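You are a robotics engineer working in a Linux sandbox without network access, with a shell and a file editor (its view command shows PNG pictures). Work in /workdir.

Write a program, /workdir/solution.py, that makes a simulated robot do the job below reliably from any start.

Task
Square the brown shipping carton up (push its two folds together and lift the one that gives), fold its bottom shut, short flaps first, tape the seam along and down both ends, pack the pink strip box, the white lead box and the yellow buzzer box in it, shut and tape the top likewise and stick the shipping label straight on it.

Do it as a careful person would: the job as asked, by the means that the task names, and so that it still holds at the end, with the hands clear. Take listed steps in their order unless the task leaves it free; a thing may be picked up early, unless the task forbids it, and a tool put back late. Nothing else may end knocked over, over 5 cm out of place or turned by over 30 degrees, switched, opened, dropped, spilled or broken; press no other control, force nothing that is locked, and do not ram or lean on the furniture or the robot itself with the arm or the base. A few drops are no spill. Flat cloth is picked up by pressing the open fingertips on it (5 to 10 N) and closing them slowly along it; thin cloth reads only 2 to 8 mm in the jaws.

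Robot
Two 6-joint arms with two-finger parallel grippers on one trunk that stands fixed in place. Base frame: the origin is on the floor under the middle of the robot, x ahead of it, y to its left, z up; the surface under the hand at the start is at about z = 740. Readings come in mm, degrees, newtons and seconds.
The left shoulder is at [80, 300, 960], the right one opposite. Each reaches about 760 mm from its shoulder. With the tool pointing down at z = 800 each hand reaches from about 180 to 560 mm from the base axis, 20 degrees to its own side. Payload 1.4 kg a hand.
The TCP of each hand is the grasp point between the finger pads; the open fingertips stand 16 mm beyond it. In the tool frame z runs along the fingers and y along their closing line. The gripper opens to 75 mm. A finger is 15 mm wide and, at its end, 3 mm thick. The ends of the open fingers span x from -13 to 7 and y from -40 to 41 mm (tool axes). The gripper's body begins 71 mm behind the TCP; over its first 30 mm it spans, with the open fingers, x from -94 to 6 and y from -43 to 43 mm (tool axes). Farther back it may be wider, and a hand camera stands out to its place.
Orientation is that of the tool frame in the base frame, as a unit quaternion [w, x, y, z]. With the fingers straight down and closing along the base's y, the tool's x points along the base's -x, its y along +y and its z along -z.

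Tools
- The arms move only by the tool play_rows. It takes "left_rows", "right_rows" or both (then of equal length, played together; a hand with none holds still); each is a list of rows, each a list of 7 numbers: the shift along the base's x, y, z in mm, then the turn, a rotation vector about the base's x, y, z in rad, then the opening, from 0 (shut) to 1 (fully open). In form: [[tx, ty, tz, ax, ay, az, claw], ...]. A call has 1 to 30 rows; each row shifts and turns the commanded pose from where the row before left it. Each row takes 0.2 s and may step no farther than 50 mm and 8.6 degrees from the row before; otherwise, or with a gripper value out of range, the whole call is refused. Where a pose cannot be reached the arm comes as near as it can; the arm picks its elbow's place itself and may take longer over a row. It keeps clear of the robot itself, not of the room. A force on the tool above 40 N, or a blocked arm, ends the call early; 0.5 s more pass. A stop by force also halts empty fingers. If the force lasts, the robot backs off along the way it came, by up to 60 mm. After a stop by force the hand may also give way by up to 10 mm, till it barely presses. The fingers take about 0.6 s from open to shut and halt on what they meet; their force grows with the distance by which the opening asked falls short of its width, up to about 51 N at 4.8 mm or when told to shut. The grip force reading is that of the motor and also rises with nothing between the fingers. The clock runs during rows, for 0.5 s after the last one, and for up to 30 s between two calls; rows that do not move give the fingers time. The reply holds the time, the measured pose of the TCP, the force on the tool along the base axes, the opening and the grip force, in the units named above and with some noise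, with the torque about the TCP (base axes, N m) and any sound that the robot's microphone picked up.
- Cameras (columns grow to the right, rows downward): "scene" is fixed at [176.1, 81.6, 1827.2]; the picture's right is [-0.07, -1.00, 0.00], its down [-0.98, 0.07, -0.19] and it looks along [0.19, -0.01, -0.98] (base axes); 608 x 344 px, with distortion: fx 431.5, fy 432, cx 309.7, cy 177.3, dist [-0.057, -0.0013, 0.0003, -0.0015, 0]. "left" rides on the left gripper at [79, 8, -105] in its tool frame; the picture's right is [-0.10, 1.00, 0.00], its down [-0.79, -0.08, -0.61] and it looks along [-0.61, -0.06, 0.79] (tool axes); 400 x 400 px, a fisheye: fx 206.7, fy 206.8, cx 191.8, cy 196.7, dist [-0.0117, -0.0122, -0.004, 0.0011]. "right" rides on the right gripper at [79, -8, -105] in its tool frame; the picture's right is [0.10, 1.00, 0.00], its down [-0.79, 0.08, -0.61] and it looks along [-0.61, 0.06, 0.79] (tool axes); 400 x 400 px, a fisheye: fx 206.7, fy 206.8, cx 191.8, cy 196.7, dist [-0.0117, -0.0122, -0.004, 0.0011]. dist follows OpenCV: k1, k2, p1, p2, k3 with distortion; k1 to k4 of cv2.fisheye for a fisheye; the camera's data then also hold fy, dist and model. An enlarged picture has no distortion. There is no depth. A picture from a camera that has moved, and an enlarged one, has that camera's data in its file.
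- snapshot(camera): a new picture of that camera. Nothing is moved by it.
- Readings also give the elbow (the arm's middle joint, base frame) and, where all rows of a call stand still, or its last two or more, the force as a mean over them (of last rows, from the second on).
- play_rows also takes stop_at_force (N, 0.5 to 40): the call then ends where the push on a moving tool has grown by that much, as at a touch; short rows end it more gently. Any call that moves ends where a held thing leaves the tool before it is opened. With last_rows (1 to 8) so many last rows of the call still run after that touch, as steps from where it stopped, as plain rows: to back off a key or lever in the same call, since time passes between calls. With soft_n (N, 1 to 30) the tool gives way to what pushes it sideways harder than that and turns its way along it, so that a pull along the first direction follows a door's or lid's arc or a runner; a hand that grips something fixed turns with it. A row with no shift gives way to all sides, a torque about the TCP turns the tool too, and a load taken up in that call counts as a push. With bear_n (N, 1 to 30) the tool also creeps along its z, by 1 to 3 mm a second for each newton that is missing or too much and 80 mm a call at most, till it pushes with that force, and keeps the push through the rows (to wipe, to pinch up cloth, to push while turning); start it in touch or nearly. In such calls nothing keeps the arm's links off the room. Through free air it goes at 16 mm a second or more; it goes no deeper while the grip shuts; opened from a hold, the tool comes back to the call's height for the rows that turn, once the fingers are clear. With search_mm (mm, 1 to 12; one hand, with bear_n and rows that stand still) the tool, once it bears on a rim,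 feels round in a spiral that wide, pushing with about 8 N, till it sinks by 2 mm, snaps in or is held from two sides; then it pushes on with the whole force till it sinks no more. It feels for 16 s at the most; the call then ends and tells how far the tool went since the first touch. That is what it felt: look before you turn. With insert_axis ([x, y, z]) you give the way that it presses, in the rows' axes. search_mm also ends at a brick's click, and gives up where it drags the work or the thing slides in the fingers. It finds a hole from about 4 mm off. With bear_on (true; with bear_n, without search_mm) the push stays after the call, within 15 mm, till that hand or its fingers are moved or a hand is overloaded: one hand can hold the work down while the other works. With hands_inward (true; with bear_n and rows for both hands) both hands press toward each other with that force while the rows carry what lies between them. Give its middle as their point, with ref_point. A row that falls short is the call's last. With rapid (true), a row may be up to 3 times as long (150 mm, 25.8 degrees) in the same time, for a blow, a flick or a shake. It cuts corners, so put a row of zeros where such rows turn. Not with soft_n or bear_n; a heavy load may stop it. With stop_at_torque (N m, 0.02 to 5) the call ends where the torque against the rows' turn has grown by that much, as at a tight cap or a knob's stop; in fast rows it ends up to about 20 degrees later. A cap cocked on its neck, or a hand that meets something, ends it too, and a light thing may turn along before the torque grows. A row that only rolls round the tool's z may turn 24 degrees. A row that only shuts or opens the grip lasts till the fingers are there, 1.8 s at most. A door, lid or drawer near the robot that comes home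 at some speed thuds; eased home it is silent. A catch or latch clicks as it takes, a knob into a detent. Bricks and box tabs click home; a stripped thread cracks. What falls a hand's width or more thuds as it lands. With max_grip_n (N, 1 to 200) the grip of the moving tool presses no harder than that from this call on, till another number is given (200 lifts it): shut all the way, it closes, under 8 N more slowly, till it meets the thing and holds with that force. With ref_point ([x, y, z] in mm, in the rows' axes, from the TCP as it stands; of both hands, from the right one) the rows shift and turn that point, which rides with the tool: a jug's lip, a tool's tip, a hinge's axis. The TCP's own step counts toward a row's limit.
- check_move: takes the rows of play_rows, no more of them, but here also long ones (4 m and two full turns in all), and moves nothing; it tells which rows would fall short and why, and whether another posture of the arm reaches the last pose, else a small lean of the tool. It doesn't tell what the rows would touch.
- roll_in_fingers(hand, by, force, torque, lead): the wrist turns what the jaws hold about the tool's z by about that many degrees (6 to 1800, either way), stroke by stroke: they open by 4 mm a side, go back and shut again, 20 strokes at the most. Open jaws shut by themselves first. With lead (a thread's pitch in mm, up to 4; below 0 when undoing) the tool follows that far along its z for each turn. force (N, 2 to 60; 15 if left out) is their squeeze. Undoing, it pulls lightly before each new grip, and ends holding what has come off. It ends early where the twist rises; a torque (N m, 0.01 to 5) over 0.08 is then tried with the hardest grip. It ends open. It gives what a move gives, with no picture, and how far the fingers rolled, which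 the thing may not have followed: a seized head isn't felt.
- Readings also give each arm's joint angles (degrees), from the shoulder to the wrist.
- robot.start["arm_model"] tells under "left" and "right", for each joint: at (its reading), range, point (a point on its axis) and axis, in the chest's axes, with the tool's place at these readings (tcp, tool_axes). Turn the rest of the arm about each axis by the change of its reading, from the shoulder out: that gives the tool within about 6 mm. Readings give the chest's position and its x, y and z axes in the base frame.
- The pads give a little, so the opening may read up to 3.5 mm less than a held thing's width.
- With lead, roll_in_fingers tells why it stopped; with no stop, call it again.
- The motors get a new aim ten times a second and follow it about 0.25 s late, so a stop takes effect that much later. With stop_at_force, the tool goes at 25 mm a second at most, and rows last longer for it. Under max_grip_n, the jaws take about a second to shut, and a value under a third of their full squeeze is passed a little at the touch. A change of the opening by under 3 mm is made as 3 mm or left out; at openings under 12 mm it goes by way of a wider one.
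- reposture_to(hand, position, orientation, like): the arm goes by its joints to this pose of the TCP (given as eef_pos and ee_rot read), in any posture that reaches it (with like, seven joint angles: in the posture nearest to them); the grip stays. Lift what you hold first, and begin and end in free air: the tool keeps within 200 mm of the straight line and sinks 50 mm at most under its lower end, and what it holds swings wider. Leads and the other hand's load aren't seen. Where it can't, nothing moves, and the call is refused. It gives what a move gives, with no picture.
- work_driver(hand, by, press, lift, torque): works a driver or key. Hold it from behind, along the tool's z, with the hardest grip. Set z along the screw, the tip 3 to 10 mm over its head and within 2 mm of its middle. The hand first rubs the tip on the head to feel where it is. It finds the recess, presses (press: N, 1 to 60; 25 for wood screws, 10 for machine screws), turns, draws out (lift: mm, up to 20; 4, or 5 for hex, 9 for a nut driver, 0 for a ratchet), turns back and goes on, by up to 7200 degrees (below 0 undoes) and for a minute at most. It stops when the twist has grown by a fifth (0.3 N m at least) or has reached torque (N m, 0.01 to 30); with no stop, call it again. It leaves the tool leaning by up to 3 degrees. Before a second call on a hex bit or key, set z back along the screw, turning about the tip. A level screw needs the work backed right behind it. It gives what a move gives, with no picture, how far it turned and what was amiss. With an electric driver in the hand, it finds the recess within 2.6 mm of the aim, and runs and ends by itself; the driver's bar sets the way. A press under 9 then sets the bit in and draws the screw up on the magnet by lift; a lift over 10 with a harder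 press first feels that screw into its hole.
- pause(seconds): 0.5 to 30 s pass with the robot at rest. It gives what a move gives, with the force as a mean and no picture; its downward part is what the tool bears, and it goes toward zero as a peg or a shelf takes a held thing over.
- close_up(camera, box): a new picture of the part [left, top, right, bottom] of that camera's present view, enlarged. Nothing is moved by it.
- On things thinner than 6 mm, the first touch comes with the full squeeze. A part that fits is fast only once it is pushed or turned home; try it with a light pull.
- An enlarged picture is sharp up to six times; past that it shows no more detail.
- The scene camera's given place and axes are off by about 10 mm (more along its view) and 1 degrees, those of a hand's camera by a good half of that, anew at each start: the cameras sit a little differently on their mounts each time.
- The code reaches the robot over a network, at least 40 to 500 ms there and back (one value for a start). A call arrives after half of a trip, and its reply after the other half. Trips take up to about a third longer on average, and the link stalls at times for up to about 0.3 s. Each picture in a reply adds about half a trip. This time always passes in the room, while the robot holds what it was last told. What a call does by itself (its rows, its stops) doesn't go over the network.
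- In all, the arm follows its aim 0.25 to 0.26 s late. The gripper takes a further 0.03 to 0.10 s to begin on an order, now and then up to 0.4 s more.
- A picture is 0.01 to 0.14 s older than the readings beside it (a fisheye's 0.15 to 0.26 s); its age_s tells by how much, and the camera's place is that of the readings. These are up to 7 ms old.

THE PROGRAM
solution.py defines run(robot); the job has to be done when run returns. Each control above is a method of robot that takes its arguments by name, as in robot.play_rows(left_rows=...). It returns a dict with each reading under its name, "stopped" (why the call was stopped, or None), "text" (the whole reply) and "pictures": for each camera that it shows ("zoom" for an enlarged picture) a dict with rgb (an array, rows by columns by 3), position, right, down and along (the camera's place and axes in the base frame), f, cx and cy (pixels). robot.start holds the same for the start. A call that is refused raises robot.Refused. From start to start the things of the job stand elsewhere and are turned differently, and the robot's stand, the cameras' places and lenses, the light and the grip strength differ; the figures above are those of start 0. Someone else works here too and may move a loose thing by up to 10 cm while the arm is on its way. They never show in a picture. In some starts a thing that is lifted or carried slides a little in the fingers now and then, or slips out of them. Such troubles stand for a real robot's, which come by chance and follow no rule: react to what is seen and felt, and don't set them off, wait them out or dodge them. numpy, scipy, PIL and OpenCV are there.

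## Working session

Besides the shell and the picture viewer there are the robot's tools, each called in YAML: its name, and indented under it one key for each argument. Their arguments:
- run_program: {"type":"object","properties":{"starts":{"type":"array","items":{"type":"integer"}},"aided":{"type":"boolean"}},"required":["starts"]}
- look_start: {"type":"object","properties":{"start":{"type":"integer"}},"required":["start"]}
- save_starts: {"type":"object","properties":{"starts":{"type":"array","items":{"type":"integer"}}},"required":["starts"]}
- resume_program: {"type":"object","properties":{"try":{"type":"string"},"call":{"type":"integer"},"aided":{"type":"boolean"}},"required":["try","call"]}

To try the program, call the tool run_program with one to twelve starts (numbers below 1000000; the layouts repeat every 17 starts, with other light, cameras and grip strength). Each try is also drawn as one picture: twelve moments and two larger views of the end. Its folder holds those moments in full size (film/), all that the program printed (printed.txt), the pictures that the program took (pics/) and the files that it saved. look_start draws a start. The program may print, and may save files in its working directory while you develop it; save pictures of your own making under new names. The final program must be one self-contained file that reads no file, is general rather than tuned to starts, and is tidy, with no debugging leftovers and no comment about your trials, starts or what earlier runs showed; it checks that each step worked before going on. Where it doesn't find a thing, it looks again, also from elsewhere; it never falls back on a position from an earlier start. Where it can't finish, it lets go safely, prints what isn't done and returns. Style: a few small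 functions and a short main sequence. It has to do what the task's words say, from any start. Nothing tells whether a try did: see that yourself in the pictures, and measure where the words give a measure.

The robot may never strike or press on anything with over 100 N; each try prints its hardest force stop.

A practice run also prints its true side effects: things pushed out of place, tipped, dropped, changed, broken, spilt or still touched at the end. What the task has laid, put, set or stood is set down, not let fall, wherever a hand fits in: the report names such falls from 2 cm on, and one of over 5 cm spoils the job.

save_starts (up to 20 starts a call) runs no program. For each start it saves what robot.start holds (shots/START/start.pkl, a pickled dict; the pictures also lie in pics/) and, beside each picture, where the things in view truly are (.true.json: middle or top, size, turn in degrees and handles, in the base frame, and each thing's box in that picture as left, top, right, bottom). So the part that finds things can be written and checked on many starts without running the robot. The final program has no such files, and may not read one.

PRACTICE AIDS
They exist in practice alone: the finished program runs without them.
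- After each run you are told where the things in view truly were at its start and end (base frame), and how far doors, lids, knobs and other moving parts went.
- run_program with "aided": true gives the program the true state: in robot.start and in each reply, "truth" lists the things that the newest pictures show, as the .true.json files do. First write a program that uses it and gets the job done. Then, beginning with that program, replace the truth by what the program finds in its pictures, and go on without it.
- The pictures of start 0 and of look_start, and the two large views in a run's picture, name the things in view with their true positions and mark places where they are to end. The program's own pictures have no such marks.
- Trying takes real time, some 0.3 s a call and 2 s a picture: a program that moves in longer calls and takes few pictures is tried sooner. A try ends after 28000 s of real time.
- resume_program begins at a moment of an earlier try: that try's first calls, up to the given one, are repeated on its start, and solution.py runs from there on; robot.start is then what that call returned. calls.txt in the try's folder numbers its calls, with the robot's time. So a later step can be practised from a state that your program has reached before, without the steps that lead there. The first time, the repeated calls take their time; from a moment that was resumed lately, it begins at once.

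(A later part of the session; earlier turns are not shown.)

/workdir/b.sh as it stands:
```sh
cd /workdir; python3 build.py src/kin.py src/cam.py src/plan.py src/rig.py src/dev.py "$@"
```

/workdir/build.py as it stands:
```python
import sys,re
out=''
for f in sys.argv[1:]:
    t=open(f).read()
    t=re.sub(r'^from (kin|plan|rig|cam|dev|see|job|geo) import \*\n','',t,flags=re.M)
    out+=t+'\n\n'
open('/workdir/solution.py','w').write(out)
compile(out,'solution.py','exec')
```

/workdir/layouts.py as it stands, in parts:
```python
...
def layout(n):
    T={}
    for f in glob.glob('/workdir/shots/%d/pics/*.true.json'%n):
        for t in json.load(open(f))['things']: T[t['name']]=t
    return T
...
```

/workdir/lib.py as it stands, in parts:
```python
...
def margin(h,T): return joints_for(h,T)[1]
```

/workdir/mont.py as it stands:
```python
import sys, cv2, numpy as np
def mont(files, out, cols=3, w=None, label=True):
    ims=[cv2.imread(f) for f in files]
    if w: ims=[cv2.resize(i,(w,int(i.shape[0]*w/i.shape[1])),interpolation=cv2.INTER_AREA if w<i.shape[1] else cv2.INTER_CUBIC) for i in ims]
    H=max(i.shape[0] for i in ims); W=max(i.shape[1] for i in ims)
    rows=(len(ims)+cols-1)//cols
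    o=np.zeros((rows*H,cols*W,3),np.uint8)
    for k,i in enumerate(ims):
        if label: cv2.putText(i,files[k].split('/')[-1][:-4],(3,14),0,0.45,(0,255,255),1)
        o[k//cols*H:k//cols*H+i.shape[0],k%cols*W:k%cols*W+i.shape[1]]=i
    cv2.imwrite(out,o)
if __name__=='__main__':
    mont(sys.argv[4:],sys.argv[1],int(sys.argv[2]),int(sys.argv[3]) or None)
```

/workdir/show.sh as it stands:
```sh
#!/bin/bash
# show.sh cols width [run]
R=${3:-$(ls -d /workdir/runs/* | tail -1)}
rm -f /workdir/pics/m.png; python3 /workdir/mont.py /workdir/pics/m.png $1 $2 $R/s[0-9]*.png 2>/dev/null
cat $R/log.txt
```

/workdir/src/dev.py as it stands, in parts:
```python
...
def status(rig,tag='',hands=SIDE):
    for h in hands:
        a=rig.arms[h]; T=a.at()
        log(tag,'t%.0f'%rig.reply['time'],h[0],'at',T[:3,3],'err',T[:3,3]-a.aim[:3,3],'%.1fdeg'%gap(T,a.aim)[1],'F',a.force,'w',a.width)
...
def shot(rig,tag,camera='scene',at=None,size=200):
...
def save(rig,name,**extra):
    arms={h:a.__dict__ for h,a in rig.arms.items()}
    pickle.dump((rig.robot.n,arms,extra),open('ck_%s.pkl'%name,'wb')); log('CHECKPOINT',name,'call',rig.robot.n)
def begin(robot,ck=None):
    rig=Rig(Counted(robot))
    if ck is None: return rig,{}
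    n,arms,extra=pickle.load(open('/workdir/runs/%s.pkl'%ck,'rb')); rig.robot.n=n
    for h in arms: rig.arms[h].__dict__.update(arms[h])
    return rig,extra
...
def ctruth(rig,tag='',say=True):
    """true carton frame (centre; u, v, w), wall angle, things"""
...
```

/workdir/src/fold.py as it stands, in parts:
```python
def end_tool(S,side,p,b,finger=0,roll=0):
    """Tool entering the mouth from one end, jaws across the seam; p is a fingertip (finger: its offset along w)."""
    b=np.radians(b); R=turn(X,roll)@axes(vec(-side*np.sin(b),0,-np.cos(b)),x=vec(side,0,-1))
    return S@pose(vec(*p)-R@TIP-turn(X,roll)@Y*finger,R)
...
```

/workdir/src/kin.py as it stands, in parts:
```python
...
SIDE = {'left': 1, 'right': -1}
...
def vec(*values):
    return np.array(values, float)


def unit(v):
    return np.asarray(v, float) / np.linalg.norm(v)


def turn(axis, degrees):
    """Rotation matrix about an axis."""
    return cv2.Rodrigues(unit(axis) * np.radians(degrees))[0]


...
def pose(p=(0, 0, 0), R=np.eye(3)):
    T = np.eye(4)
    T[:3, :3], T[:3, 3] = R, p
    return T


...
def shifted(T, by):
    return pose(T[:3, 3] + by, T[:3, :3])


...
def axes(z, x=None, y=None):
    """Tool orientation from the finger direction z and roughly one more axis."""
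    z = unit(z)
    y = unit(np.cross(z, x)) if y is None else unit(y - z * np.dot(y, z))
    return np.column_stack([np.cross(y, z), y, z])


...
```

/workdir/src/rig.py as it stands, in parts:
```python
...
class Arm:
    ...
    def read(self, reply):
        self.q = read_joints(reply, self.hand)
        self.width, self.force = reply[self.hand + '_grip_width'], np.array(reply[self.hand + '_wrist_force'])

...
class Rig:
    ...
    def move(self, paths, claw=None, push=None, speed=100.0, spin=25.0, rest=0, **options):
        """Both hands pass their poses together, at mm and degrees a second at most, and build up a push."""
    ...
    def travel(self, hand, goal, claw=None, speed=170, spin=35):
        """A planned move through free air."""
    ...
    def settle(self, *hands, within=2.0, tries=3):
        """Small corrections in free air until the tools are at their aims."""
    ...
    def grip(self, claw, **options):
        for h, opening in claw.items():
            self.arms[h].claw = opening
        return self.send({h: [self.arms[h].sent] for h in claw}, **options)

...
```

```bash
cd /workdir; cat src/e16.py; ls runs | tail -5; ls runs/047_start0 runs/047_start0/film | head -60; ./show.sh 3 520
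```

```text
def run(robot):
    rig,ex=begin(robot); rng=np.random.default_rng(2); out=[]
    for h in ('right','left'):
        o='left' if h=='right' else 'right'
        rig.swing({o:chain(o,vec(50*SIDE[o],0,95,80,0,0))[0],h:chain(h,vec(-20*SIDE[h],10,95,70,0,0))[0]}); q0=joints_for(h,rig.arms[h].sent)[0]; n=0
        while n<450:
            q=rng.uniform(JOINT_LOW+3,JOINT_HIGH-3); q[0]=rng.uniform(-85,50)*SIDE[h]
            T=chain(h,q)[0]; P=apply(T,HAND_PTS)
            if not(T[2,2]<0.1 and 745<T[2,3]<1080 and 90<P[:,0].min()<230 and P[:,2].min()>735 and T[0,3]>170): continue
            if np.abs(joints_for(h,T)[0]-q).max()>1: continue
            c=float(rng.integers(2)); prev=rig.arms[h].sent; rows=[]
            for s in np.linspace(0,1,7)[1:]:
                B=chain(h,q0+s*(q-q0))[0]; rows.append(np.r_[B[:3,3]-prev[:3,3],rotvec(B[:3,:3]@prev[:3,:3].T),c].tolist()); prev=B
            try: out.append((h,q,c,robot.check_move(**{h+'_rows':rows})['text'])); n+=1
            except robot.Refused as e: pass
    pickle.dump(out,open('chk.pkl','wb')); log(len(out))
043_start0
044_start0
045_start0
046_start0
047_start0
runs/047_start0:
calls.txt
ck_a.pkl
ck_b.pkl
ck_held.pkl
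ck_stood.pkl
film
film.png
log.txt
pics
printed.txt
s00_shut.png
s01_both.png
s02_pinch.png
s03_pinch.png
s04_roll.png
shots.pkl
solution.py

runs/047_start0/film:
00_0s.png
01_17s.png
02_41s.png
03_51s.png
04_55s.png
05_66s.png
06_77s.png
07_89s.png
08_101s.png
09_110s.png
10_124s.png
11_128s.png
    th=87  | c [398.8   7.8 819.5] yaw -83.3 uz -0.01 v [0.99 0.12 0.  ] 
under t49 l at [296.9  40.6 905.3] err [ 0.6 -1.2 -0.7] 0.3deg F [-0.2 -3.4 -1.1] w 60.4
   under th=86  | c [398.6   7.2 818.5] yaw -83.3 uz -0.00 v [ 0.99  0.12 -0.  ] 
   26 th=86 bB=-1 | c [400.9   8.1 818.5] yaw -84.5 uz -0.00 v [1.  0.1 0. ] 
   0 th=52 bB=-6 fT=1 | c [440.1  52.2 870. ] yaw -83.1 uz 0.00 v [ 0.92  0.11 -0.39] 
shut t52 l at [371.1  48.1 976.2] err [ 0.1 -1.5 -0.7] 0.9deg F [-0.5 -0.5 -3.3] w 2.6
shut t52 r at [ 420.3 -200.6  948.5] err [ 1.5 -1.5 -0.5] 0.6deg F [-6.   1.6 -1.3] w 12.2
   free th=52 bB=-6 | c [436.3  54.1 887.2] yaw -83.9 uz -0.01 v [ 0.91  0.1  -0.4 ] 
   hang th=36 bB=-1 fT=5 | c [410.3  31.3 867.6] yaw -88.4 uz -0.00 v [ 0.03  0.   -1.  ] 
hang t61 l at [465.7  20.9 982.5] err [ 3.7 -4.1  1.5] 1.1deg F [ 4.8 -3.   3. ] w 2.6
CHECKPOINT stood call 45
back t72 r at [453.7 -88.8 973.5] err [-8.3  0.8 -4.9] 2.2deg F [ 2.7  2.  -0.8] w 2.8
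   both th=36 bB=-2 fT=1 rB=-1 | c [413.3  33.3 867.9] yaw -87.4 uz -0.00 v [ 0.03  0.   -1.  ] 
UNREACHABLE left [ 462.  185. 1031.] (array([ -6.7,  31.5,  54.3,  89. , -37.7,  81.5]), np.float64(-0.9868097689299162))
   handed th=37 bB=-3 lT=-1 rB=-1 | c [414.2  33.  868. ] yaw -87.8 uz 0.00 v [ 0.03  0.   -1.  ] 
back [  0.2  78.3 -48.6]
CHECKPOINT held call 60
   wall th=95 bT=2 lT=-1 rB=-1 | c [393.5 -38.7 866.3] yaw -88.7 uz -0.00 v [ 0.  0. -1.] 
wall t89 l at [322.5  81.7 903.4] err [-0.1 -2.5 -3.1] 0.7deg F [-3.   3.8 -0.6] w 74.8
wall t89 r at [459.2 -92.1 969.7] err [-2.8 -2.5  0.4] 0.6deg F [-6.7 -3.5 -0.5] w 2.8
   half th=90 bT=2 lB=27 lT=-1 rB=-1 | c [396.  -29.7 866.3] yaw -89.5 uz -0.00 v [ 0.  0. -1.] 
half t96 l at [336.2  61.  983.7] err [ 3.2 -5.4  6.4] 3.0deg F [-0.1  2.6  6. ] w 74.6
   short th=87 bT=2 lB=86 lT=-1 rB=-1 | c [396.5 -25.8 866.3] yaw -89.2 uz 0.00 v [-0. -0. -1.] 
short t101 l at [338.3  47.7 930.7] err [ 5.3 -2.6  1.8] 1.5deg F [ 0.  -1.8  1.3] w 74.8
   pinch th=87 fB=-2 fT=3 lB=83 lT=-1 rB=-1 | c [388.  -23.7 866.3] yaw -87.9 uz -0.00 v [ 0.  0. -1.] 
pinch t106 l at [317.2  48.6 934.1] err [ 9.2 -2.   2.6] 2.6deg F [0.4 2.2 2.4] w 2.6
CHECKPOINT a call 90
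   let go th=88 bB=-4 fT=3 lB=83 lT=-1 rB=-1 | c [382.9 -24.6 868.7] yaw -88.5 uz -0.00 v [ 0.03  0.   -1.  ] 
   half th=98 bB=-11 fB=1 fT=4 lB=60 lT=-1 rB=9 | c [380.4 -10.5 868.6] yaw -88.4 uz 0.00 v [ 0.03  0.   -1.  ] 
half t114 r at [ 438.  -127.2  968.8] err [  1.  -11.3  -9.9] 2.6deg F [ 0.1 -5.8  2. ] w 74.6
   short th=101 bB=-16 fT=8 lB=60 lT=-1 rB=11 | c [377.3  -5.1 866. ] yaw -87.4 uz -0.00 v [ 0.  0. -1.] 
short t119 r at [ 438.3 -128.   921.4] err [  1.3 -28.2  -8.9] 6.5deg F [-2.2 -8.9  4.9] w 74.6
   pinch th=100 bB=-13 fT=5 lB=58 lT=-1 rB=8 | c [382.5  -2.5 866.4] yaw -85.3 uz -0.00 v [ 0.  0. -1.] 
pinch t124 r at [ 458.7 -110.1  922.4] err [ -3.3 -10.  -10.5] 3.6deg F [ 4.7 -3.5  2. ] w 0.0
   roll th=100 bB=-13 bT=-2 fT=10 lB=58 lT=-1 rB=12 | c [371.3  -5.1 866. ] yaw -87.6 uz 0.00 v [ 0.01  0.   -1.  ] 
roll t127 l at [302.1  49.7 933.1] err [-5.9 -1.   1.6] 1.7deg F [-2.7  3.3  7.4] w 3.0
roll t127 r at [ 480.5 -117.2  984.9] err [ 31.1 -17.1  59. ] 12.6deg F [ 3.7 -9.1 16.3] w 0.0
CHECKPOINT b call 114
```

View /workdir/start0/pics/000_scene.png

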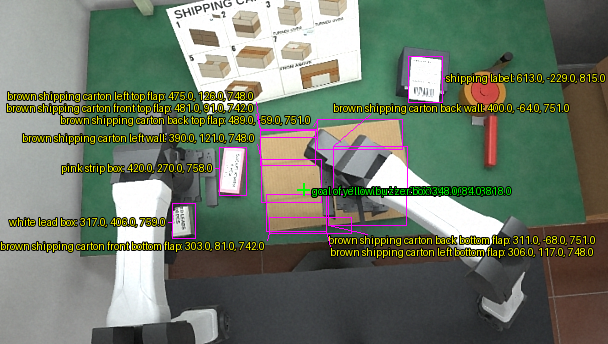

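View /workdir/pics/m.png

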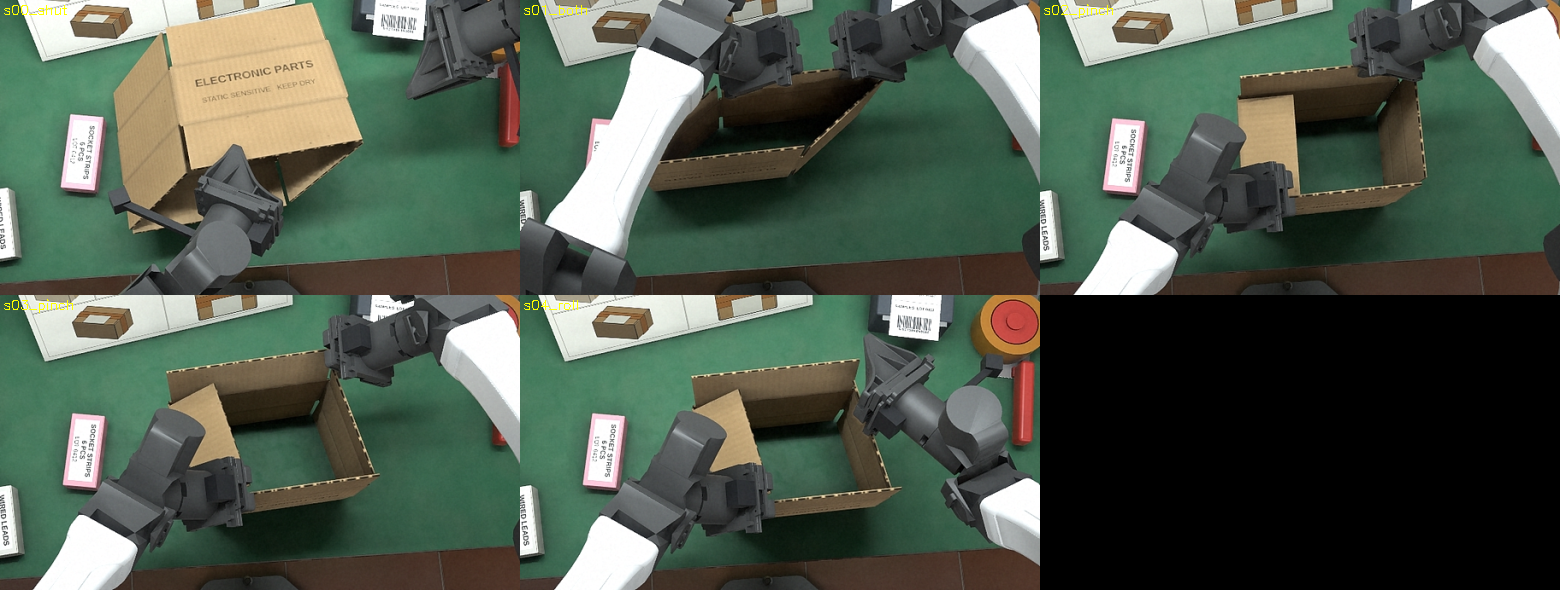

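```bash
cd /workdir; cat lib.py layouts.py; ls pics | head -50; nproc; free -g
```

```text
import sys,pickle,glob,json,os; sys.path.insert(0,'/workdir/src')
from kin import *
from cam import *
np.set_printoptions(precision=2,suppress=True,linewidth=200)
def lastrun(): return sorted(glob.glob('/workdir/runs/*'))[-1]
def draw(v,segs,T=None,scale=1,col=(255,0,255),im=None):
    if im is None: im=cv2.resize(v.rgb[:,:,::-1],None,fx=scale,fy=scale,interpolation=cv2.INTER_CUBIC)
    for a,b in segs:
        px=v.project(np.linspace(a,b,12),T)
        for p,q in zip(px[:-1],px[1:]):
            if np.isfinite(p+q).all() and np.abs(p).max()<5000: cv2.line(im,tuple(((p+.5)*scale*16-8).astype(int)),tuple(((q+.5)*scale*16-8).astype(int)),col,1,cv2.LINE_AA,4)
    return im
def grid(ims,cols,out='/workdir/pics/m.png'):
    H=max(i.shape[0] for i in ims); W=max(i.shape[1] for i in ims); rows=(len(ims)+cols-1)//cols
    o=np.zeros((rows*H,cols*W,3),np.uint8)
    for k,i in enumerate(ims): o[k//cols*H:k//cols*H+i.shape[0],k%cols*W:k%cols*W+i.shape[1]]=i
    cv2.imwrite(out,o)
def loop(pts): return [(np.array(pts[i],float),np.array(pts[(i+1)%len(pts)],float)) for i in range(len(pts))]
def place(T,segs): return [(apply(T,a),apply(T,b)) for a,b in segs]
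def boxsegs(size):
    l,w,h=np.array(size)/2; top=[(l,w,h),(-l,w,h),(-l,-w,h),(l,-w,h)]; bot=[(x,y,-h) for x,y,_ in top]
    return loop(top)+loop(bot)+[(vec(*a),vec(*b)) for a,b in zip(top,bot)]
def shots(run=None):
    out=[]
    for d in pickle.load(open((run or lastrun())+'/shots.pkl','rb')):
        v=View.__new__(View); v.__dict__.update(d); out.append(v)
    return out
def rectify(v,F,x0,x1,y0,y1,s=3,gridmm=20):
    xs=np.arange(x0,x1,1/s); ys=np.arange(y1,y0,-1/s); g=np.stack(np.meshgrid(xs,ys),-1); P=apply(F,np.dstack([g,0*g[...,0]]))
    px=np.nan_to_num(v.project(P),nan=-9).astype(np.float32); im=cv2.remap(v.rgb[:,:,::-1],px[...,0],px[...,1],cv2.INTER_CUBIC)
    for x in range(int(np.ceil(x0/gridmm))*gridmm,int(x1),gridmm):
        cv2.putText(im,str(x),(int((x-x0)*s),10),0,.33,(0,255,255),1)
        for y in range(int(np.ceil(y0/gridmm))*gridmm,int(y1),gridmm):
            cv2.circle(im,(int((x-x0)*s),int((y1-y)*s)),1,(255,255,0),-1); cv2.putText(im,str(y),(0,int((y1-y)*s)),0,.33,(0,255,255),1)
    return im
HP=np.array([(79,8,-105),(79,-8,-105),(-10,85,-85),(-10,-85,-85),(-75,75,-85),(-75,-75,-85),(-94,43,-85),(-94,-43,-85),(0,0,0)],float)
def selfclear(h,T):
    q=joints_for(h,T)[0]; _,P,_=chain(h,q); p=np.vstack([apply(T,HP),P[3:5]]); r=np.r_[[22]*8,5,42,40]
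    d=np.stack([p[:,0]-160,p[:,2]-872],-1); a=np.linalg.norm(np.maximum(d,0),axis=1)+np.minimum(d.max(1),0)
    b=np.hypot(np.hypot(p[:,0]-60,np.abs(p[:,1])-300).clip(70)-70,(p[:,2]-990).clip(0))
    return (np.minimum(a,b)-r).min()
def margin(h,T): return joints_for(h,T)[1]
from lib import *
def layout(n):
    T={}
    for f in glob.glob('/workdir/shots/%d/pics/*.true.json'%n):
        for t in json.load(open(f))['things']: T[t['name']]=t
    return T
if __name__=='__main__':
  ims=[]; s=.27
  for n in range(17):
    T=layout(n); im=np.full((200,340,3),255,np.uint8); P=lambda p:(int(170-p[1]*s),int(225-p[0]*s))
    def rect(c,yaw,a0,a1,b0,b1,col):
        R=turn(Z,yaw); pts=[P(vec(*c[:2],0)+R@vec(a,b,0)) for a,b in ((a0,b0),(a1,b0),(a1,b1),(a0,b1))]; cv2.polylines(im,[np.array(pts)],True,col,1)
    for x in (200,400,600): cv2.line(im,P((x,-700)),P((x,700)),(225,225,225))
    for y in (-300,0,300): cv2.line(im,P((0,y)),P((900,y)),(225,225,225))
    for k,t in T.items():
        if k.endswith('inside'): rect(t['top'],t['yaw'],-110,260,44.5-127.5,44.5+127.5,(0,90,160))
        elif 'carton' not in k and 'size' in t:
            l,w=t['size'][:2]; rect(t['centre'],t['yaw'],-l/2,l/2,-w/2,w/2,{'p':(200,0,255),'w':(90,90,90),'y':(0,190,190),'r':(0,0,255),'s':(255,0,0)}.get(k[0],(0,120,0)))
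    cv2.putText(im,str(n),(3,14),0,.5,(0,0,0)); cv2.rectangle(im,(0,0),(339,199),(0,0,0)); ims.append(im)
  grid(ims,4)
all_a.png
all_b.png
m.png
2
               total        used        free      shared  buff/cache   available
Mem:               3           0           3           0           0           3
Swap:              0           0           0
```

```bash
cd /workdir; python3 -c "
from layouts import *
T=layout(0)
for k in T:
    t=dict(T[k]); t.pop('box',None); t.pop('name')
    print(k,t)
" | cut -c1-420
```

```text
pink strip box {'centre': [420.0, 270.0, 758.0], 'size': [115.0, 52.0, 36.0], 'yaw': 171.0, 'tilt': 0, 'foot_top_z': [740.0, 776.0]}
brown shipping carton inside {'top': [348.0, 84.0, 818.0], 'size': [208.0, 138.0], 'yaw': -87.0}
white lead box {'centre': [317.0, 406.0, 759.0], 'size': [105.0, 55.0, 38.0], 'yaw': -175.0, 'tilt': 0, 'foot_top_z': [740.0, 778.0]}
yellow buzzer box {'centre': [477.0, 471.0, 757.0], 'size': [80.0, 54.0, 34.0], 'yaw': 65.0, 'tilt': 0, 'foot_top_z': [740.0, 774.0]}
shipping label {'centre': [613.0, -229.0, 815.0], 'size': [76.0, 114.0, 0.0], 'yaw': -101.0, 'tilt': 0, 'foot_top_z': [814.0, 816.0]}
brown shipping carton back bottom flap {'centre': [311.0, -68.0, 751.0], 'handles': [[284.0, -106.0, 751.0]], 'moves': 'turns', 'axis': [0.05, -1.0, 0.0], 'pivot': [350.0, -66.0, 751.0], 'now': 0.0, 'shut_open': [90.0, 0.0]}
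brown shipping carton front bottom flap {'centre': [303.0, 81.0, 742.0], 'handles': [[272.0, 115.0, 742.0]], 'moves': 'turns', 'axis': [-0.05, 1.0, 0.0], 'pivot': [342.0, 83.0, 742.0], 'now': 0.0, 'shut_open': [90.0, 0.0]}
brown shipping carton left bottom flap {'centre': [306.0, 117.0, 748.0], 'handles': [[277.0, 91.0, 749.0]], 'moves': 'turns', 'axis': [0.05, -1.0, 0.03], 'pivot': [344.0, 119.0, 748.0], 'now': 0.0, 'shut_open': [90.0, 0.0]}
brown shipping carton back wall {'centre': [400.0, -64.0, 751.0], 'moves': 'turns', 'axis': [-1.0, -0.05, 0.0], 'pivot': [406.0, -174.0, 749.0], 'now': 178.0, 'shut_open': [90.0, 0.0]}
brown shipping carton left wall {'centre': [390.0, 121.0, 748.0], 'moves': 'turns', 'axis': [-1.0, -0.05, 0.0], 'pivot': [394.0, 46.0, 749.0], 'now': 2.0, 'shut_open': [90.0, 0.0]}
brown shipping carton back top flap {'centre': [489.0, -59.0, 751.0], 'handles': [[519.0, -57.0, 751.0]], 'moves': 'turns', 'axis': [-0.05, 1.0, 0.0], 'pivot': [451.0, -61.0, 751.0], 'now': 0.0, 'shut_open': [90.0, 0.0]}
brown shipping carton front top flap {'centre': [481.0, 91.0, 742.0], 'handles': [[511.0, 92.0, 742.0]], 'moves': 'turns', 'axis': [0.05, -1.0, 0.0], 'pivot': [443.0, 89.0, 742.0], 'now': 0.0, 'shut_open': [90.0, 0.0]}
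brown shipping carton left top flap {'centre': [475.0, 126.0, 748.0], 'handles': [[505.0, 127.0, 748.0]], 'moves': 'turns', 'axis': [-0.05, 1.0, -0.03], 'pivot': [437.0, 124.0, 748.0], 'now': 0.0, 'shut_open': [90.0, 0.0]}
```

```bash
cd /workdir; cat > src/e17.py <<'E'
def run(robot):
    rig,ex=begin(robot,'047_start0/ck_held'); L,R=rig.arms['left'],rig.arms['right']; S,th=ex['S'],ex['th']
    lt=lambda p:end_tool(S,-1,p,48,38); u=S[:3,0]
    def wall(t,d=100,o=10,h=-20):
        t=np.radians(t); return (-110-d*np.cos(t)-o*np.sin(t),75-d*np.sin(t)+o*np.cos(t),h)
    rig.travel('left',lt(wall(th,o=60,h=40)),1)
    rig.move({'left':lt(wall(th,o=35))}); rig.settle('left'); now=th
    for top in (104,125,150):
        rig.move({'left':[lt(wall(t)) for t in np.linspace(now,top,8)]},push={'left':[3*u]*8},speed=50); ctruth(rig,'pushed %d'%top); status(rig,'wall')
        shot(rig,'p%d'%top,at=(380,0,900),size=200)
        now=40
        rig.move({'left':[lt(wall(t,o=20)) for t in np.linspace(top,now,8)]},push={'left':0*u},speed=50); ctruth(rig,'released')
        rig.robot.pause(seconds=5); ctruth(rig,'later')
E
./b.sh src/sq.py src/stand.py src/fold.py src/e17.py
```

```text
(no output)
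```

resume_program:
  try: "047_start0"
  call: 60
  aided: true

```text
start 0: the program ran to its end; ended at 125 s after 26 calls; force stops 0; side effects: ship carton back bottom is still touched; picture: runs/048_start0/film.png
truly, at the start (base frame, mm): pink strip box middle [420.0, 270.0, 758.0], turned 171.0 degrees; brown shipping carton inside top [348.0, 84.0, 818.0], turned -87.0 degrees; white lead box middle [317.0, 406.0, 759.0], turned -175.0 degrees; yellow buzzer box middle [477.0, 471.0, 757.0], turned 65.0 degrees; shipping label middle [613.0, -229.0, 815.0], turned -101.0 degrees; brown shipping carton back bottom flap middle [311.0, -68.0, 751.0], turned to 0.0 degrees (shut 90.0, open 0.0); brown shipping carton front bottom flap middle [303.0, 81.0, 742.0], turned to 0.0 degrees (shut 90.0, open 0.0); brown shipping carton left bottom flap middle [306.0, 117.0, 748.0], turned to 0.0 degrees (shut 90.0, open 0.0); brown shipping carton back wall middle [400.0, -64.0, 751.0], turned to 178.0 degrees (shut 90.0, open 0.0); brown shipping carton left wall middle [390.0, 121.0, 748.0], turned to 2.0 degrees (shut 90.0, open 0.0); brown shipping carton back top flap middle [489.0, -59.0, 751.0], turned to 0.0 degrees (shut 90.0, open 0.0); brown shipping carton front top flap middle [481.0, 91.0, 742.0], turned to 0.0 degrees (shut 90.0, open 0.0); brown shipping carton left top flap middle [475.0, 126.0, 748.0], turned to 0.0 degrees (shut 90.0, open 0.0)
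truly, at the end (base frame, mm): brown shipping carton middle [319.0, -62.0, 867.0], turned -90.0 degrees; pink strip box middle [420.0, 270.0, 758.0], turned 171.0 degrees; brown shipping carton inside top [394.0, -61.0, 914.0], turned -90.0 degrees; white lead box middle [317.0, 406.0, 759.0], turned -175.0 degrees; yellow buzzer box middle [477.0, 471.0, 757.0], turned 65.0 degrees; shipping label middle [613.0, -229.0, 815.0], turned -101.0 degrees; brown shipping carton back bottom flap middle [469.0, -34.0, 960.0], turned to -1.7 degrees (shut 90.0, open 0.0); brown shipping carton right bottom flap middle [394.0, -161.0, 955.0], turned to -1.4 degrees (shut 90.0, open 0.0); brown shipping carton back wall middle [470.0, -35.0, 871.0], turned to 80.1 degrees (shut 90.0, open 0.0); brown shipping carton left wall middle [393.0, 63.0, 868.0], turned to 99.9 degrees (shut 90.0, open 0.0); brown shipping carton left bottom flap middle [391.0, 63.0, 953.0], turned to 1.5 degrees (shut 90.0, open 0.0); brown shipping carton right wall middle [396.0, -161.0, 870.0], turned to 99.9 degrees (shut 90.0, open 0.0); brown shipping carton front bottom flap middle [317.0, -62.0, 956.0], turned to 0.0 degrees (shut 90.0, open 0.0); brown shipping carton left top flap middle [395.0, 63.0, 783.0], turned to -1.3 degrees (shut 90.0, open 0.0); brown shipping carton back top flap middle [472.0, -36.0, 782.0], turned to 0.0 degrees (shut 90.0, open 0.0); brown shipping carton right top flap middle [398.0, -161.0, 785.0], turned to -0.0 degrees (shut 90.0, open 0.0)
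truly, parts that move: brown shipping carton back bottom flap turns from 90 (shut) to 0 (open) degrees: 0 at the start, -5.5 to 0 on the way, -1.7 at the end; brown shipping carton front bottom flap turns from 90 (shut) to 0 (open) degrees: 0 at the start, 0 to 0 on the way, 0 at the end; brown shipping carton left bottom flap turns from 90 (shut) to 0 (open) degrees: 0 at the start, 0 to 7.4 on the way, 1.5 at the end; brown shipping carton back wall turns from 90 (shut) to 0 (open) degrees: 178 at the start, 48.9 to 178 on the way, 80.1 at the end; brown shipping carton left wall turns from 90 (shut) to 0 (open) degrees: 2 at the start, 2 to 131.1 on the way, 99.9 at the end; brown shipping carton back top flap turns from 90 (shut) to 0 (open) degrees: 0 at the start, 0 to 0 on the way, 0 at the end; brown shipping carton front top flap turns from 90 (shut) to 0 (open) degrees: 0 at the start, -1.2 to 1.4 on the way, -1.2 at the end; brown shipping carton left top flap turns from 90 (shut) to 0 (open) degrees: 0 at the start, -2 to 0 on the way, -1.3 at the end
```

```bash
cd /workdir; ./show.sh 3 420
```

```text
   pushed 104 th=93 bB=-2 fT=1 lT=-1 rB=-1 | c [387.4 -38.7 868.4] yaw -88.1 uz 0.01 v [ 0.02 -0.01 -1.  ] 
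wall t85 l at [320.7  83.9 902.3] err [-1.9 -0.3 -4.2] 1.0deg F [-4.   3.7  0.7] w 74.8
wall t85 r at [454.3 -93.4 973.7] err [-7.7 -3.9 -4.6] 2.0deg F [ 3.8 -0.5  1.4] w 2.8
   released th=67 bB=-2 lT=-1 rB=-1 | c [392.5  -5.3 868.5] yaw -88.3 uz 0.01 v [ 0.02 -0.   -1.  ] 
   later th=66 bB=-2 lT=-1 rB=-1 | c [393.   -3.5 868.5] yaw -88.5 uz 0.00 v [ 0.02 -0.   -1.  ] 
   pushed 125 th=110 bB=-2 lB=5 lT=-1 rB=-1 | c [394.6 -64.3 868.6] yaw -88.6 uz 0.01 v [ 0.01 -0.01 -1.  ] 
wall t99 l at [329.3  50.  903.2] err [-5.   0.5 -3.3] 1.5deg F [-4.6  4.6 -0.2] w 74.6
wall t99 r at [456.  -96.2 973.9] err [-6.  -6.6 -4.4] 1.7deg F [ 3.9 -1.4 -0.8] w 2.8
   released th=80 bB=-1 lB=2 lT=-1 rB=-1 | c [389.8 -24.5 868.5] yaw -88.7 uz 0.01 v [ 0.01 -0.01 -1.  ] 
   later th=78 bB=-1 lB=2 lT=-1 rB=-1 | c [390.2 -21.9 868.6] yaw -88.7 uz 0.01 v [ 0.01 -0.01 -1.  ] 
   pushed 150 th=131 bB=-3 fT=-1 lB=7 lT=-1 rB=-1 | c [414.9 -90.5 869. ] yaw -91.3 uz 0.01 v [ 0.03 -0.01 -1.  ] 
wall t114 l at [355.6  16.7 904.6] err [-7.7 -0.4 -1.9] 2.1deg F [-6.7  7.3 -0.8] w 74.2
wall t114 r at [ 460.5 -101.6  975.4] err [ -1.5 -12.   -2.9] 2.5deg F [ 5.  -3.6  1.9] w 2.8
   released th=103 bB=-2 lB=2 lT=-1 rB=-1 | c [395.3 -52.8 869. ] yaw -89.5 uz 0.01 v [ 0.02 -0.01 -1.  ] 
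   later th=100 bB=-2 lB=2 lT=-1 rB=-1 | c [394.4 -48.8 869. ] yaw -89.5 uz 0.01 v [ 0.02 -0.01 -1.  ] 
```

```bash
cd /workdir; cat > src/fold2.py <<'E'
def mouth(K,z=918):
    u=unit(K[:3,0]*(1,1,0)); u=u*np.sign(-u[1]); return pose((K[0,3],K[1,3],z),np.column_stack([u,np.cross(Z,u),Z]))
def end_tool(S,side,p,b,lean=0,finger=0):
    """Tool entering the mouth from one end, jaws across the seam, fingertips at p."""
    b=np.radians(b); R=turn(X,lean)@axes(vec(-side*np.sin(b),0,-np.cos(b)),x=vec(side,0,-1))
    return S@pose(vec(*p)-R@TIP-turn(X,lean)@Y*finger,R)
def both(f): return {h:f(-SIDE[h]) for h in SIDE}
def shorts(rig,S,top=120,b=45):
    def tip(s,a,r,o=8):
        a=np.radians(a); return end_tool(S,s,(s*(112-r*np.sin(a)+o*np.cos(a)),0,-4+r*np.cos(a)+o*np.sin(a)),b)
    for h,T in both(lambda s:tip(s,0,66,40)).items(): rig.travel(h,T,40/75)
    rig.move(both(lambda s:tip(s,0,68,18)),speed=50); rig.settle(*SIDE); status(rig,'before')
    arc=[(0,68),(20,67),(40,65),(60,62),(80,59),(100,57),(top,55)]
    way=lambda a:np.cos(np.radians(a)),
    for part in (arc[:3],arc[3:5],arc[5:]):
        rig.move(both(lambda s:[tip(s,a,r) for a,r in part]),push=both(lambda s:[-2.5*(s*S[:3,0]*np.cos(np.radians(a))+Z*np.sin(np.radians(a))) for a,r in part]),speed=40); ctruth(rig,'short'); status(rig,'short')
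    shot(rig,'shorts',at=(380,0,900),size=200)
    rig.move(both(lambda s:[end_tool(S,s,p,b) for p in ((s*75,0,30),(s*120,0,70))]),push=both(lambda s:0*Z),speed=70); ctruth(rig,'short free')
def longs(rig,S,b=55,u0=25):
    def tip(s,a,r,o=5):
        a=np.radians(a); return end_tool(S,s,(s*u0,s*(77-r*np.sin(a)+o*np.cos(a)),r*np.cos(a)+o*np.sin(a)),b,lean=-s*(15 if s<0 else 0))
    rig.move(both(lambda s:[shifted(tip(s,0,66,40),S[:3,0]*s*130),tip(s,0,66,30)]),claw={'left':0,'right':0}); rig.settle(*SIDE); status(rig,'before'); ctruth(rig,'before')
    arc=[(0,66),(20,64),(40,60),(60,55),(80,48),(92,42)]
    for part in (arc[:2],arc[2:4],arc[4:]):
        rig.move(both(lambda s:[tip(s,a,r) for a,r in part]),push=both(lambda s:[-4*(s*S[:3,1]*np.cos(np.radians(a))+Z*np.sin(np.radians(a))) for a,r in part]),speed=40); ctruth(rig,'long'); status(rig,'long')
        shot(rig,'longs',at=(380,0,900),size=200)
    rig.move(both(lambda s:end_tool(S,s,(s*75,s*30,65),b)),push=both(lambda s:0*Z),speed=70); ctruth(rig,'long free')
E
cat > src/e18.py <<'E'
def run(robot):
    rig,ex=begin(robot,'047_start0/ck_held'); L,R=rig.arms['left'],rig.arms['right']; S,th=ex['S'],ex['th']
    lt=lambda p:end_tool(S,-1,p,48,finger=38); u=S[:3,0]
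    def wall(t,d=100,o=10,h=-20):
        t=np.radians(t); return (-110-d*np.cos(t)-o*np.sin(t),75-d*np.sin(t)+o*np.cos(t),h)
    rig.travel('left',lt(wall(th,o=60,h=40)),1)
    rig.move({'left':lt(wall(th,o=35))}); rig.settle('left')
    rig.move({'left':[lt(wall(t)) for t in np.linspace(th,139,12)]},push={'left':[3*u]*12},speed=60); ctruth(rig,'pushed')
    rig.move({'left':[lt(wall(t,o=25)) for t in np.linspace(139,70,6)]},push={'left':0*u},speed=70); 
    rig.grip({'right':1}); rt=lambda p:end_tool(S,1,p,42); rig.move({'right':[rt((75,77,70)),rt((105,70,88)),rt((155,60,85))]})
    K,th,T=ctruth(rig,'free'); save(rig,'square'); S=mouth(K)
    shorts(rig,S); save(rig,'shorts')
    K,th,T=ctruth(rig,'later'); S=mouth(K)
    longs(rig,S); save(rig,'longs'); shot(rig,'end',at=(380,0,900),size=200)
E
./b.sh src/fold2.py src/e18.py
python3 - <<'E'
import sys; sys.path.insert(0,'/workdir')
from lib import *
TIP=vec(-3,0,16)
exec(open('src/fold2.py').read())
S=pose((392,-35,918),turn(Z,-90))
for b in (45,55,65):
  for h,s in (('left',-1),('right',1)):
    for lean in (0,15,-15):
      print(b,h,lean,[round(margin(h,end_tool(S,s,p,b,lean=-s*lean))) for p in ((s*155,s*117,66),(s*25,s*107,66),(s*25,s*50,50),(s*25,s*35,0),(s*150,0,66),(s*63,0,-30))])
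E
```

```text
45 left 0 [32, 51, 50, 53, 27, 49]
45 left 15 [45, 55, 61, 55, 46, 54]
45 left -15 [18, 39, 35, 43, 7, 39]
45 right 0 [-2, 17, 32, 45, 15, 45]
45 right 15 [-54, -32, 8, 23, -4, 31]
45 right -15 [26, 42, 52, 53, 32, 49]
55 left 0 [35, 49, 45, 44, 32, 39]
55 left 15 [40, 46, 53, 48, 37, 46]
55 left -15 [22, 39, 36, 36, 13, 33]
55 right 0 [-2, 27, 36, 37, 14, 35]
55 right 15 [-48, -10, 20, 32, -4, 32]
55 right -15 [24, 40, 41, 41, 24, 39]
65 left 0 [24, 41, 36, 35, 24, 30]
65 left 15 [27, 37, 43, 41, 26, 35]
65 left -15 [22, 33, 29, 29, 18, 25]
65 right 0 [-6, 26, 26, 26, 9, 25]
65 right 15 [-45, 14, 23, 23, -6, 22]
65 right -15 [16, 29, 30, 30, 13, 27]
```

```bash
cd /workdir; sed -i 's/shifted(tip(s,0,66,40),S\[:3,0\]\*s\*130)/shifted(tip(s,0,66,25),S[:3,0]*s*110)/; s/tip(s,0,66,30)\]/tip(s,0,66,25)]/' src/fold2.py; ./b.sh src/fold2.py src/e18.py
```

```text
(no output)
```

resume_program:
  try: "047_start0"
  call: 60
  aided: true

```text
start 0: the program ran to its end; ended at 116 s after 40 calls; force stops 0; side effects: ship carton left bottom is still touched; ship carton front bottom is still touched; ship carton right is still touched; picture: runs/049_start0/film.png
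truly, at the start (base frame, mm): pink strip box middle [420.0, 270.0, 758.0], turned 171.0 degrees; brown shipping carton inside top [348.0, 84.0, 818.0], turned -87.0 degrees; white lead box middle [317.0, 406.0, 759.0], turned -175.0 degrees; yellow buzzer box middle [477.0, 471.0, 757.0], turned 65.0 degrees; shipping label middle [613.0, -229.0, 815.0], turned -101.0 degrees; brown shipping carton back bottom flap middle [311.0, -68.0, 751.0], turned to 0.0 degrees (shut 90.0, open 0.0); brown shipping carton front bottom flap middle [303.0, 81.0, 742.0], turned to 0.0 degrees (shut 90.0, open 0.0); brown shipping carton left bottom flap middle [306.0, 117.0, 748.0], turned to 0.0 degrees (shut 90.0, open 0.0); brown shipping carton back wall middle [400.0, -64.0, 751.0], turned to 178.0 degrees (shut 90.0, open 0.0); brown shipping carton left wall middle [390.0, 121.0, 748.0], turned to 2.0 degrees (shut 90.0, open 0.0); brown shipping carton back top flap middle [489.0, -59.0, 751.0], turned to 0.0 degrees (shut 90.0, open 0.0); brown shipping carton front top flap middle [481.0, 91.0, 742.0], turned to 0.0 degrees (shut 90.0, open 0.0); brown shipping carton left top flap middle [475.0, 126.0, 748.0], turned to 0.0 degrees (shut 90.0, open 0.0)
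truly, at the end (base frame, mm): brown shipping carton middle [348.0, -99.0, 866.0], turned 29.0 degrees; pink strip box middle [420.0, 270.0, 758.0], turned 171.0 degrees; brown shipping carton inside top [311.0, -32.0, 911.0], turned 29.0 degrees; white lead box middle [317.0, 406.0, 759.0], turned -175.0 degrees; yellow buzzer box middle [477.0, 471.0, 757.0], turned 65.0 degrees; shipping label middle [613.0, -229.0, 815.0], turned -101.0 degrees; brown shipping carton left bottom flap middle [273.0, -79.0, 951.0], turned to 2.8 degrees (shut 90.0, open 0.0); brown shipping carton right top flap middle [467.0, 27.0, 782.0], turned to -0.0 degrees (shut 90.0, open 0.0); brown shipping carton right wall middle [467.0, 27.0, 866.0], turned to 44.0 degrees (shut 90.0, open 0.0); brown shipping carton front bottom flap middle [348.0, -100.0, 955.0], turned to -0.1 degrees (shut 90.0, open 0.0); brown shipping carton left wall middle [271.0, -79.0, 867.0], turned to 44.0 degrees (shut 90.0, open 0.0); brown shipping carton right bottom flap middle [466.0, 27.0, 951.0], turned to 1.4 degrees (shut 90.0, open 0.0); brown shipping carton back top flap middle [390.0, 47.0, 778.0], turned to 0.5 degrees (shut 90.0, open 0.0); brown shipping carton back wall middle [390.0, 47.0, 866.0], turned to 136.0 degrees (shut 90.0, open 0.0); brown shipping carton front top flap middle [348.0, -100.0, 778.0], turned to -0.6 degrees (shut 90.0, open 0.0); brown shipping carton back bottom flap middle [388.0, 51.0, 955.0], turned to -6.2 degrees (shut 90.0, open 0.0)
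truly, parts that move: brown shipping carton back bottom flap turns from 90 (shut) to 0 (open) degrees: 0 at the start, -6.2 to 0 on the way, -6.2 at the end; brown shipping carton front bottom flap turns from 90 (shut) to 0 (open) degrees: 0 at the start, -1.3 to 0.7 on the way, -0.1 at the end; brown shipping carton left bottom flap turns from 90 (shut) to 0 (open) degrees: 0 at the start, 0 to 7.5 on the way, 2.8 at the end; brown shipping carton back wall turns from 90 (shut) to 0 (open) degrees: 178 at the start, 58.6 to 178 on the way, 136 at the end; brown shipping carton left wall turns from 90 (shut) to 0 (open) degrees: 2 at the start, 2 to 121.4 on the way, 44 at the end; brown shipping carton back top flap turns from 90 (shut) to 0 (open) degrees: 0 at the start, -0.6 to 0.5 on the way, 0.5 at the end; brown shipping carton front top flap turns from 90 (shut) to 0 (open) degrees: 0 at the start, -0.6 to 1.2 on the way, -0.6 at the end; brown shipping carton left top flap turns from 90 (shut) to 0 (open) degrees: 0 at the start, -1.4 to 0 on the way, -1.2 at the end
```

```bash
cd /workdir; ./show.sh 3 480
```

```text
   pushed th=121 bB=-2 lB=8 lT=-1 rB=-1 | c [404.3 -79.8 868.2] yaw -89.6 uz 0.01 v [ 0.01 -0.01 -1.  ] 
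   free th=79 bB=-4 lB=1 lT=-1 rB=-1 | c [389.8 -37.7 866.3] yaw -85.2 uz -0.00 v [ 0.  0. -1.] 
CHECKPOINT square call 70
before t97 l at [378.2 105.1 989. ] err [ 0.4 -0.1 -2.2] 0.2deg F [ 3.2 -2.   1.2] w 39.6
before t97 r at [ 400.8 -180.6  992.1] err [-1.   0.1  0.9] 0.3deg F [ 0.1  0.  -2.5] w 40.0
   short th=42 bB=-4 lB=3 lT=-1 rB=4 | c [405.5 -32.2 866.3] yaw -36.5 uz 0.00 v [ 0.  0. -1.] 
short t99 l at [380.6  50.3 972.2] err [-1.7 -1.4 -6. ] 1.0deg F [-0.6  2.3  1.6] w 39.6
short t99 r at [ 391.9 -124.3  968.9] err [-5.4  2.9 -9.3] 1.8deg F [ 5.  -0.4  0.2] w 40.0
   short th=35 bB=-4 fB=-1 lB=2 lT=-1 rB=2 | c [401.2 -31.5 866.3] yaw -25.7 uz 0.00 v [-0. -0. -1.] 
short t101 l at [377.8  40.7 925.5] err [ -6.2  10.  -15.8] 3.7deg F [0.3 1.2 1.8] w 39.6
short t101 r at [ 391.8 -109.6  930.7] err [ -3.8  -3.4 -10.7] 2.0deg F [ 0.8 -2.1  3.7] w 40.0
   short th=32 bB=-4 fB=-1 lB=3 lT=-1 rB=3 | c [401.  -34.  866.3] yaw -24.0 uz 0.00 v [-0. -0. -1.] 
short t103 l at [376.8  44.9 891.6] err [ -6.8   9.  -11. ] 3.3deg F [0.4 1.  3.3] w 39.6
short t103 r at [ 392.1 -121.4  894.7] err [ -3.9 -10.1  -7.9] 2.6deg F [ 0.5 -1.5  3. ] w 40.0
   short free th=48 bB=-4 lB=1 lT=-1 rB=1 | c [412.3 -40.5 866.3] yaw -17.4 uz -0.00 v [-0. -0. -1.] 
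CHECKPOINT shorts call 85
   later th=48 bB=-4 lB=1 lT=-1 rB=1 | c [412.3 -40.5 866.3] yaw -17.4 uz -0.00 v [-0. -0. -1.] 
UNREACHABLE right [582.1   8.6 990.8] (array([  23.6,   73.4,   13.8,  139.3,   33.3, -152.3]), np.float64(-272.0925581827251))
STOP ['left hand out of reach, approached as far as the arm can: row 19 (row 19: the arm would meet the other arm; short by 18.0 mm and 1.0 degrees)', 'right hand out of reach, approached as far as the arm can: row 19 (row 19: the arm would meet the other arm; short by 10.0 mm and 1.0 degrees)']
before t110 l at [ 250.6 -100.   989.8] err [0. 0. 0.] 0.0deg F [-0.9  6.4 -1.8] w 0.0
before t110 r at [536.4 -12.  848.4] err [0. 0. 0.] 0.0deg F [-0.1  0.2 -2.1] w 0.0
   before th=52 bB=-6 lB=2 lT=-1 rB=2 | c [367.8 -32.  866.6] yaw 21.7 uz -0.00 v [ 0. -0. -1.] 
UNREACHABLE right [475.3  25.6 989.7] (array([  29.3,   71.1,   13.8,  139.1,   36.6, -148.4]), np.float64(-182.06461758273485))
STOP ['left hand out of reach, approached as far as the arm can: row 1 (row 1: the arm would meet the other arm; short by 8.0 mm and 1.0 degrees)']
   long th=51 bB=-6 lB=3 rB=2 | c [360.7 -30.6 866.3] yaw 25.6 uz -0.00 v [-0.  0. -1.] 
long t111 l at [251.2 -98.3 989.6] err [0. 0. 0.] 0.0deg F [-1.5  6.  -1.5] w 0.0
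long t111 r at [510.2 -21.3 821.5] err [0. 0. 0.] 0.0deg F [ 4.5  2.7 -2.5] w 0.0
UNREACHABLE right [462.2 -14.3 970. ] (array([  26.4,   72.2,   13.8,  139.9,   34.5, -151.2]), np.float64(-150.5896413190057))
STOP ['left hand out of reach, approached as far as the arm can: row 2 (row 2: the arm would meet the other arm; short by 5.0 mm and 0.0 degrees)', 'right hand out of reach, approached as far as the arm can: row 2 (row 2: the arm would meet the other arm; short by 9.0 mm and 1.0 degrees)']
   long th=49 bB=-6 lB=3 lT=-1 rB=2 | c [364.1 -29.  866.3] yaw 26.7 uz 0.00 v [ 0. -0. -1.] 
long t113 l at [255.8 -94.2 984.2] err [0. 0. 0.] 0.0deg F [-2.8 -3.4  1.3] w 0.0
long t113 r at [517.3 -13.2 838.5] err [0. 0. 0.] 0.0deg F [-3.2 -1.5 -0.5] w 0.0
UNREACHABLE right [459.8 -22.1 935.5] (array([  25.8,   75.1,   13.8,  137.3,   34.1, -151.7]), np.float64(-133.93294018341447))
STOP ['left hand out of reach, approached as far as the arm can: row 1 (row 1: the arm would meet the other arm; short by 5.0 mm and 1.0 degrees)', 'right hand out of reach, approached as far as the arm can: row 1 (row 1: joint 4, 6 at its end (1 is at the shoulder); short by 10.0 mm and 2.0 degrees)']
   long th=48 bB=-6 lB=3 lT=-1 rB=2 | c [366.5 -27.  866.3] yaw 27.3 uz 0.00 v [ 0. -0. -1.] 
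long t114 l at [257.9 -92.9 980.5] err [0. 0. 0.] 0.0deg F [-3.1 -4.8  2.2] w 0.0
long t114 r at [515.5 -13.3 831.1] err [0. 0. 0.] 0.0deg F [-0.8 -0.1  1.4] w 0.0
UNREACHABLE right [507.  -38.7 989.7] (array([  22.4,   71.6,   13.8,  142.3,   31.6, -154.5]), np.float64(-188.3680761824791))
STOP ['right hand out of reach, approached as far as the arm can: row 1 (row 1: joint 4, 6 at its end (1 is at the shoulder); short by 6.0 mm and 2.0 degrees)']
   long free th=45 bB=-6 lB=3 rB=2 | c [368.7 -26.5 866.3] yaw 28.1 uz 0.00 v [-0.  0. -1.] 
CHECKPOINT longs call 99
```

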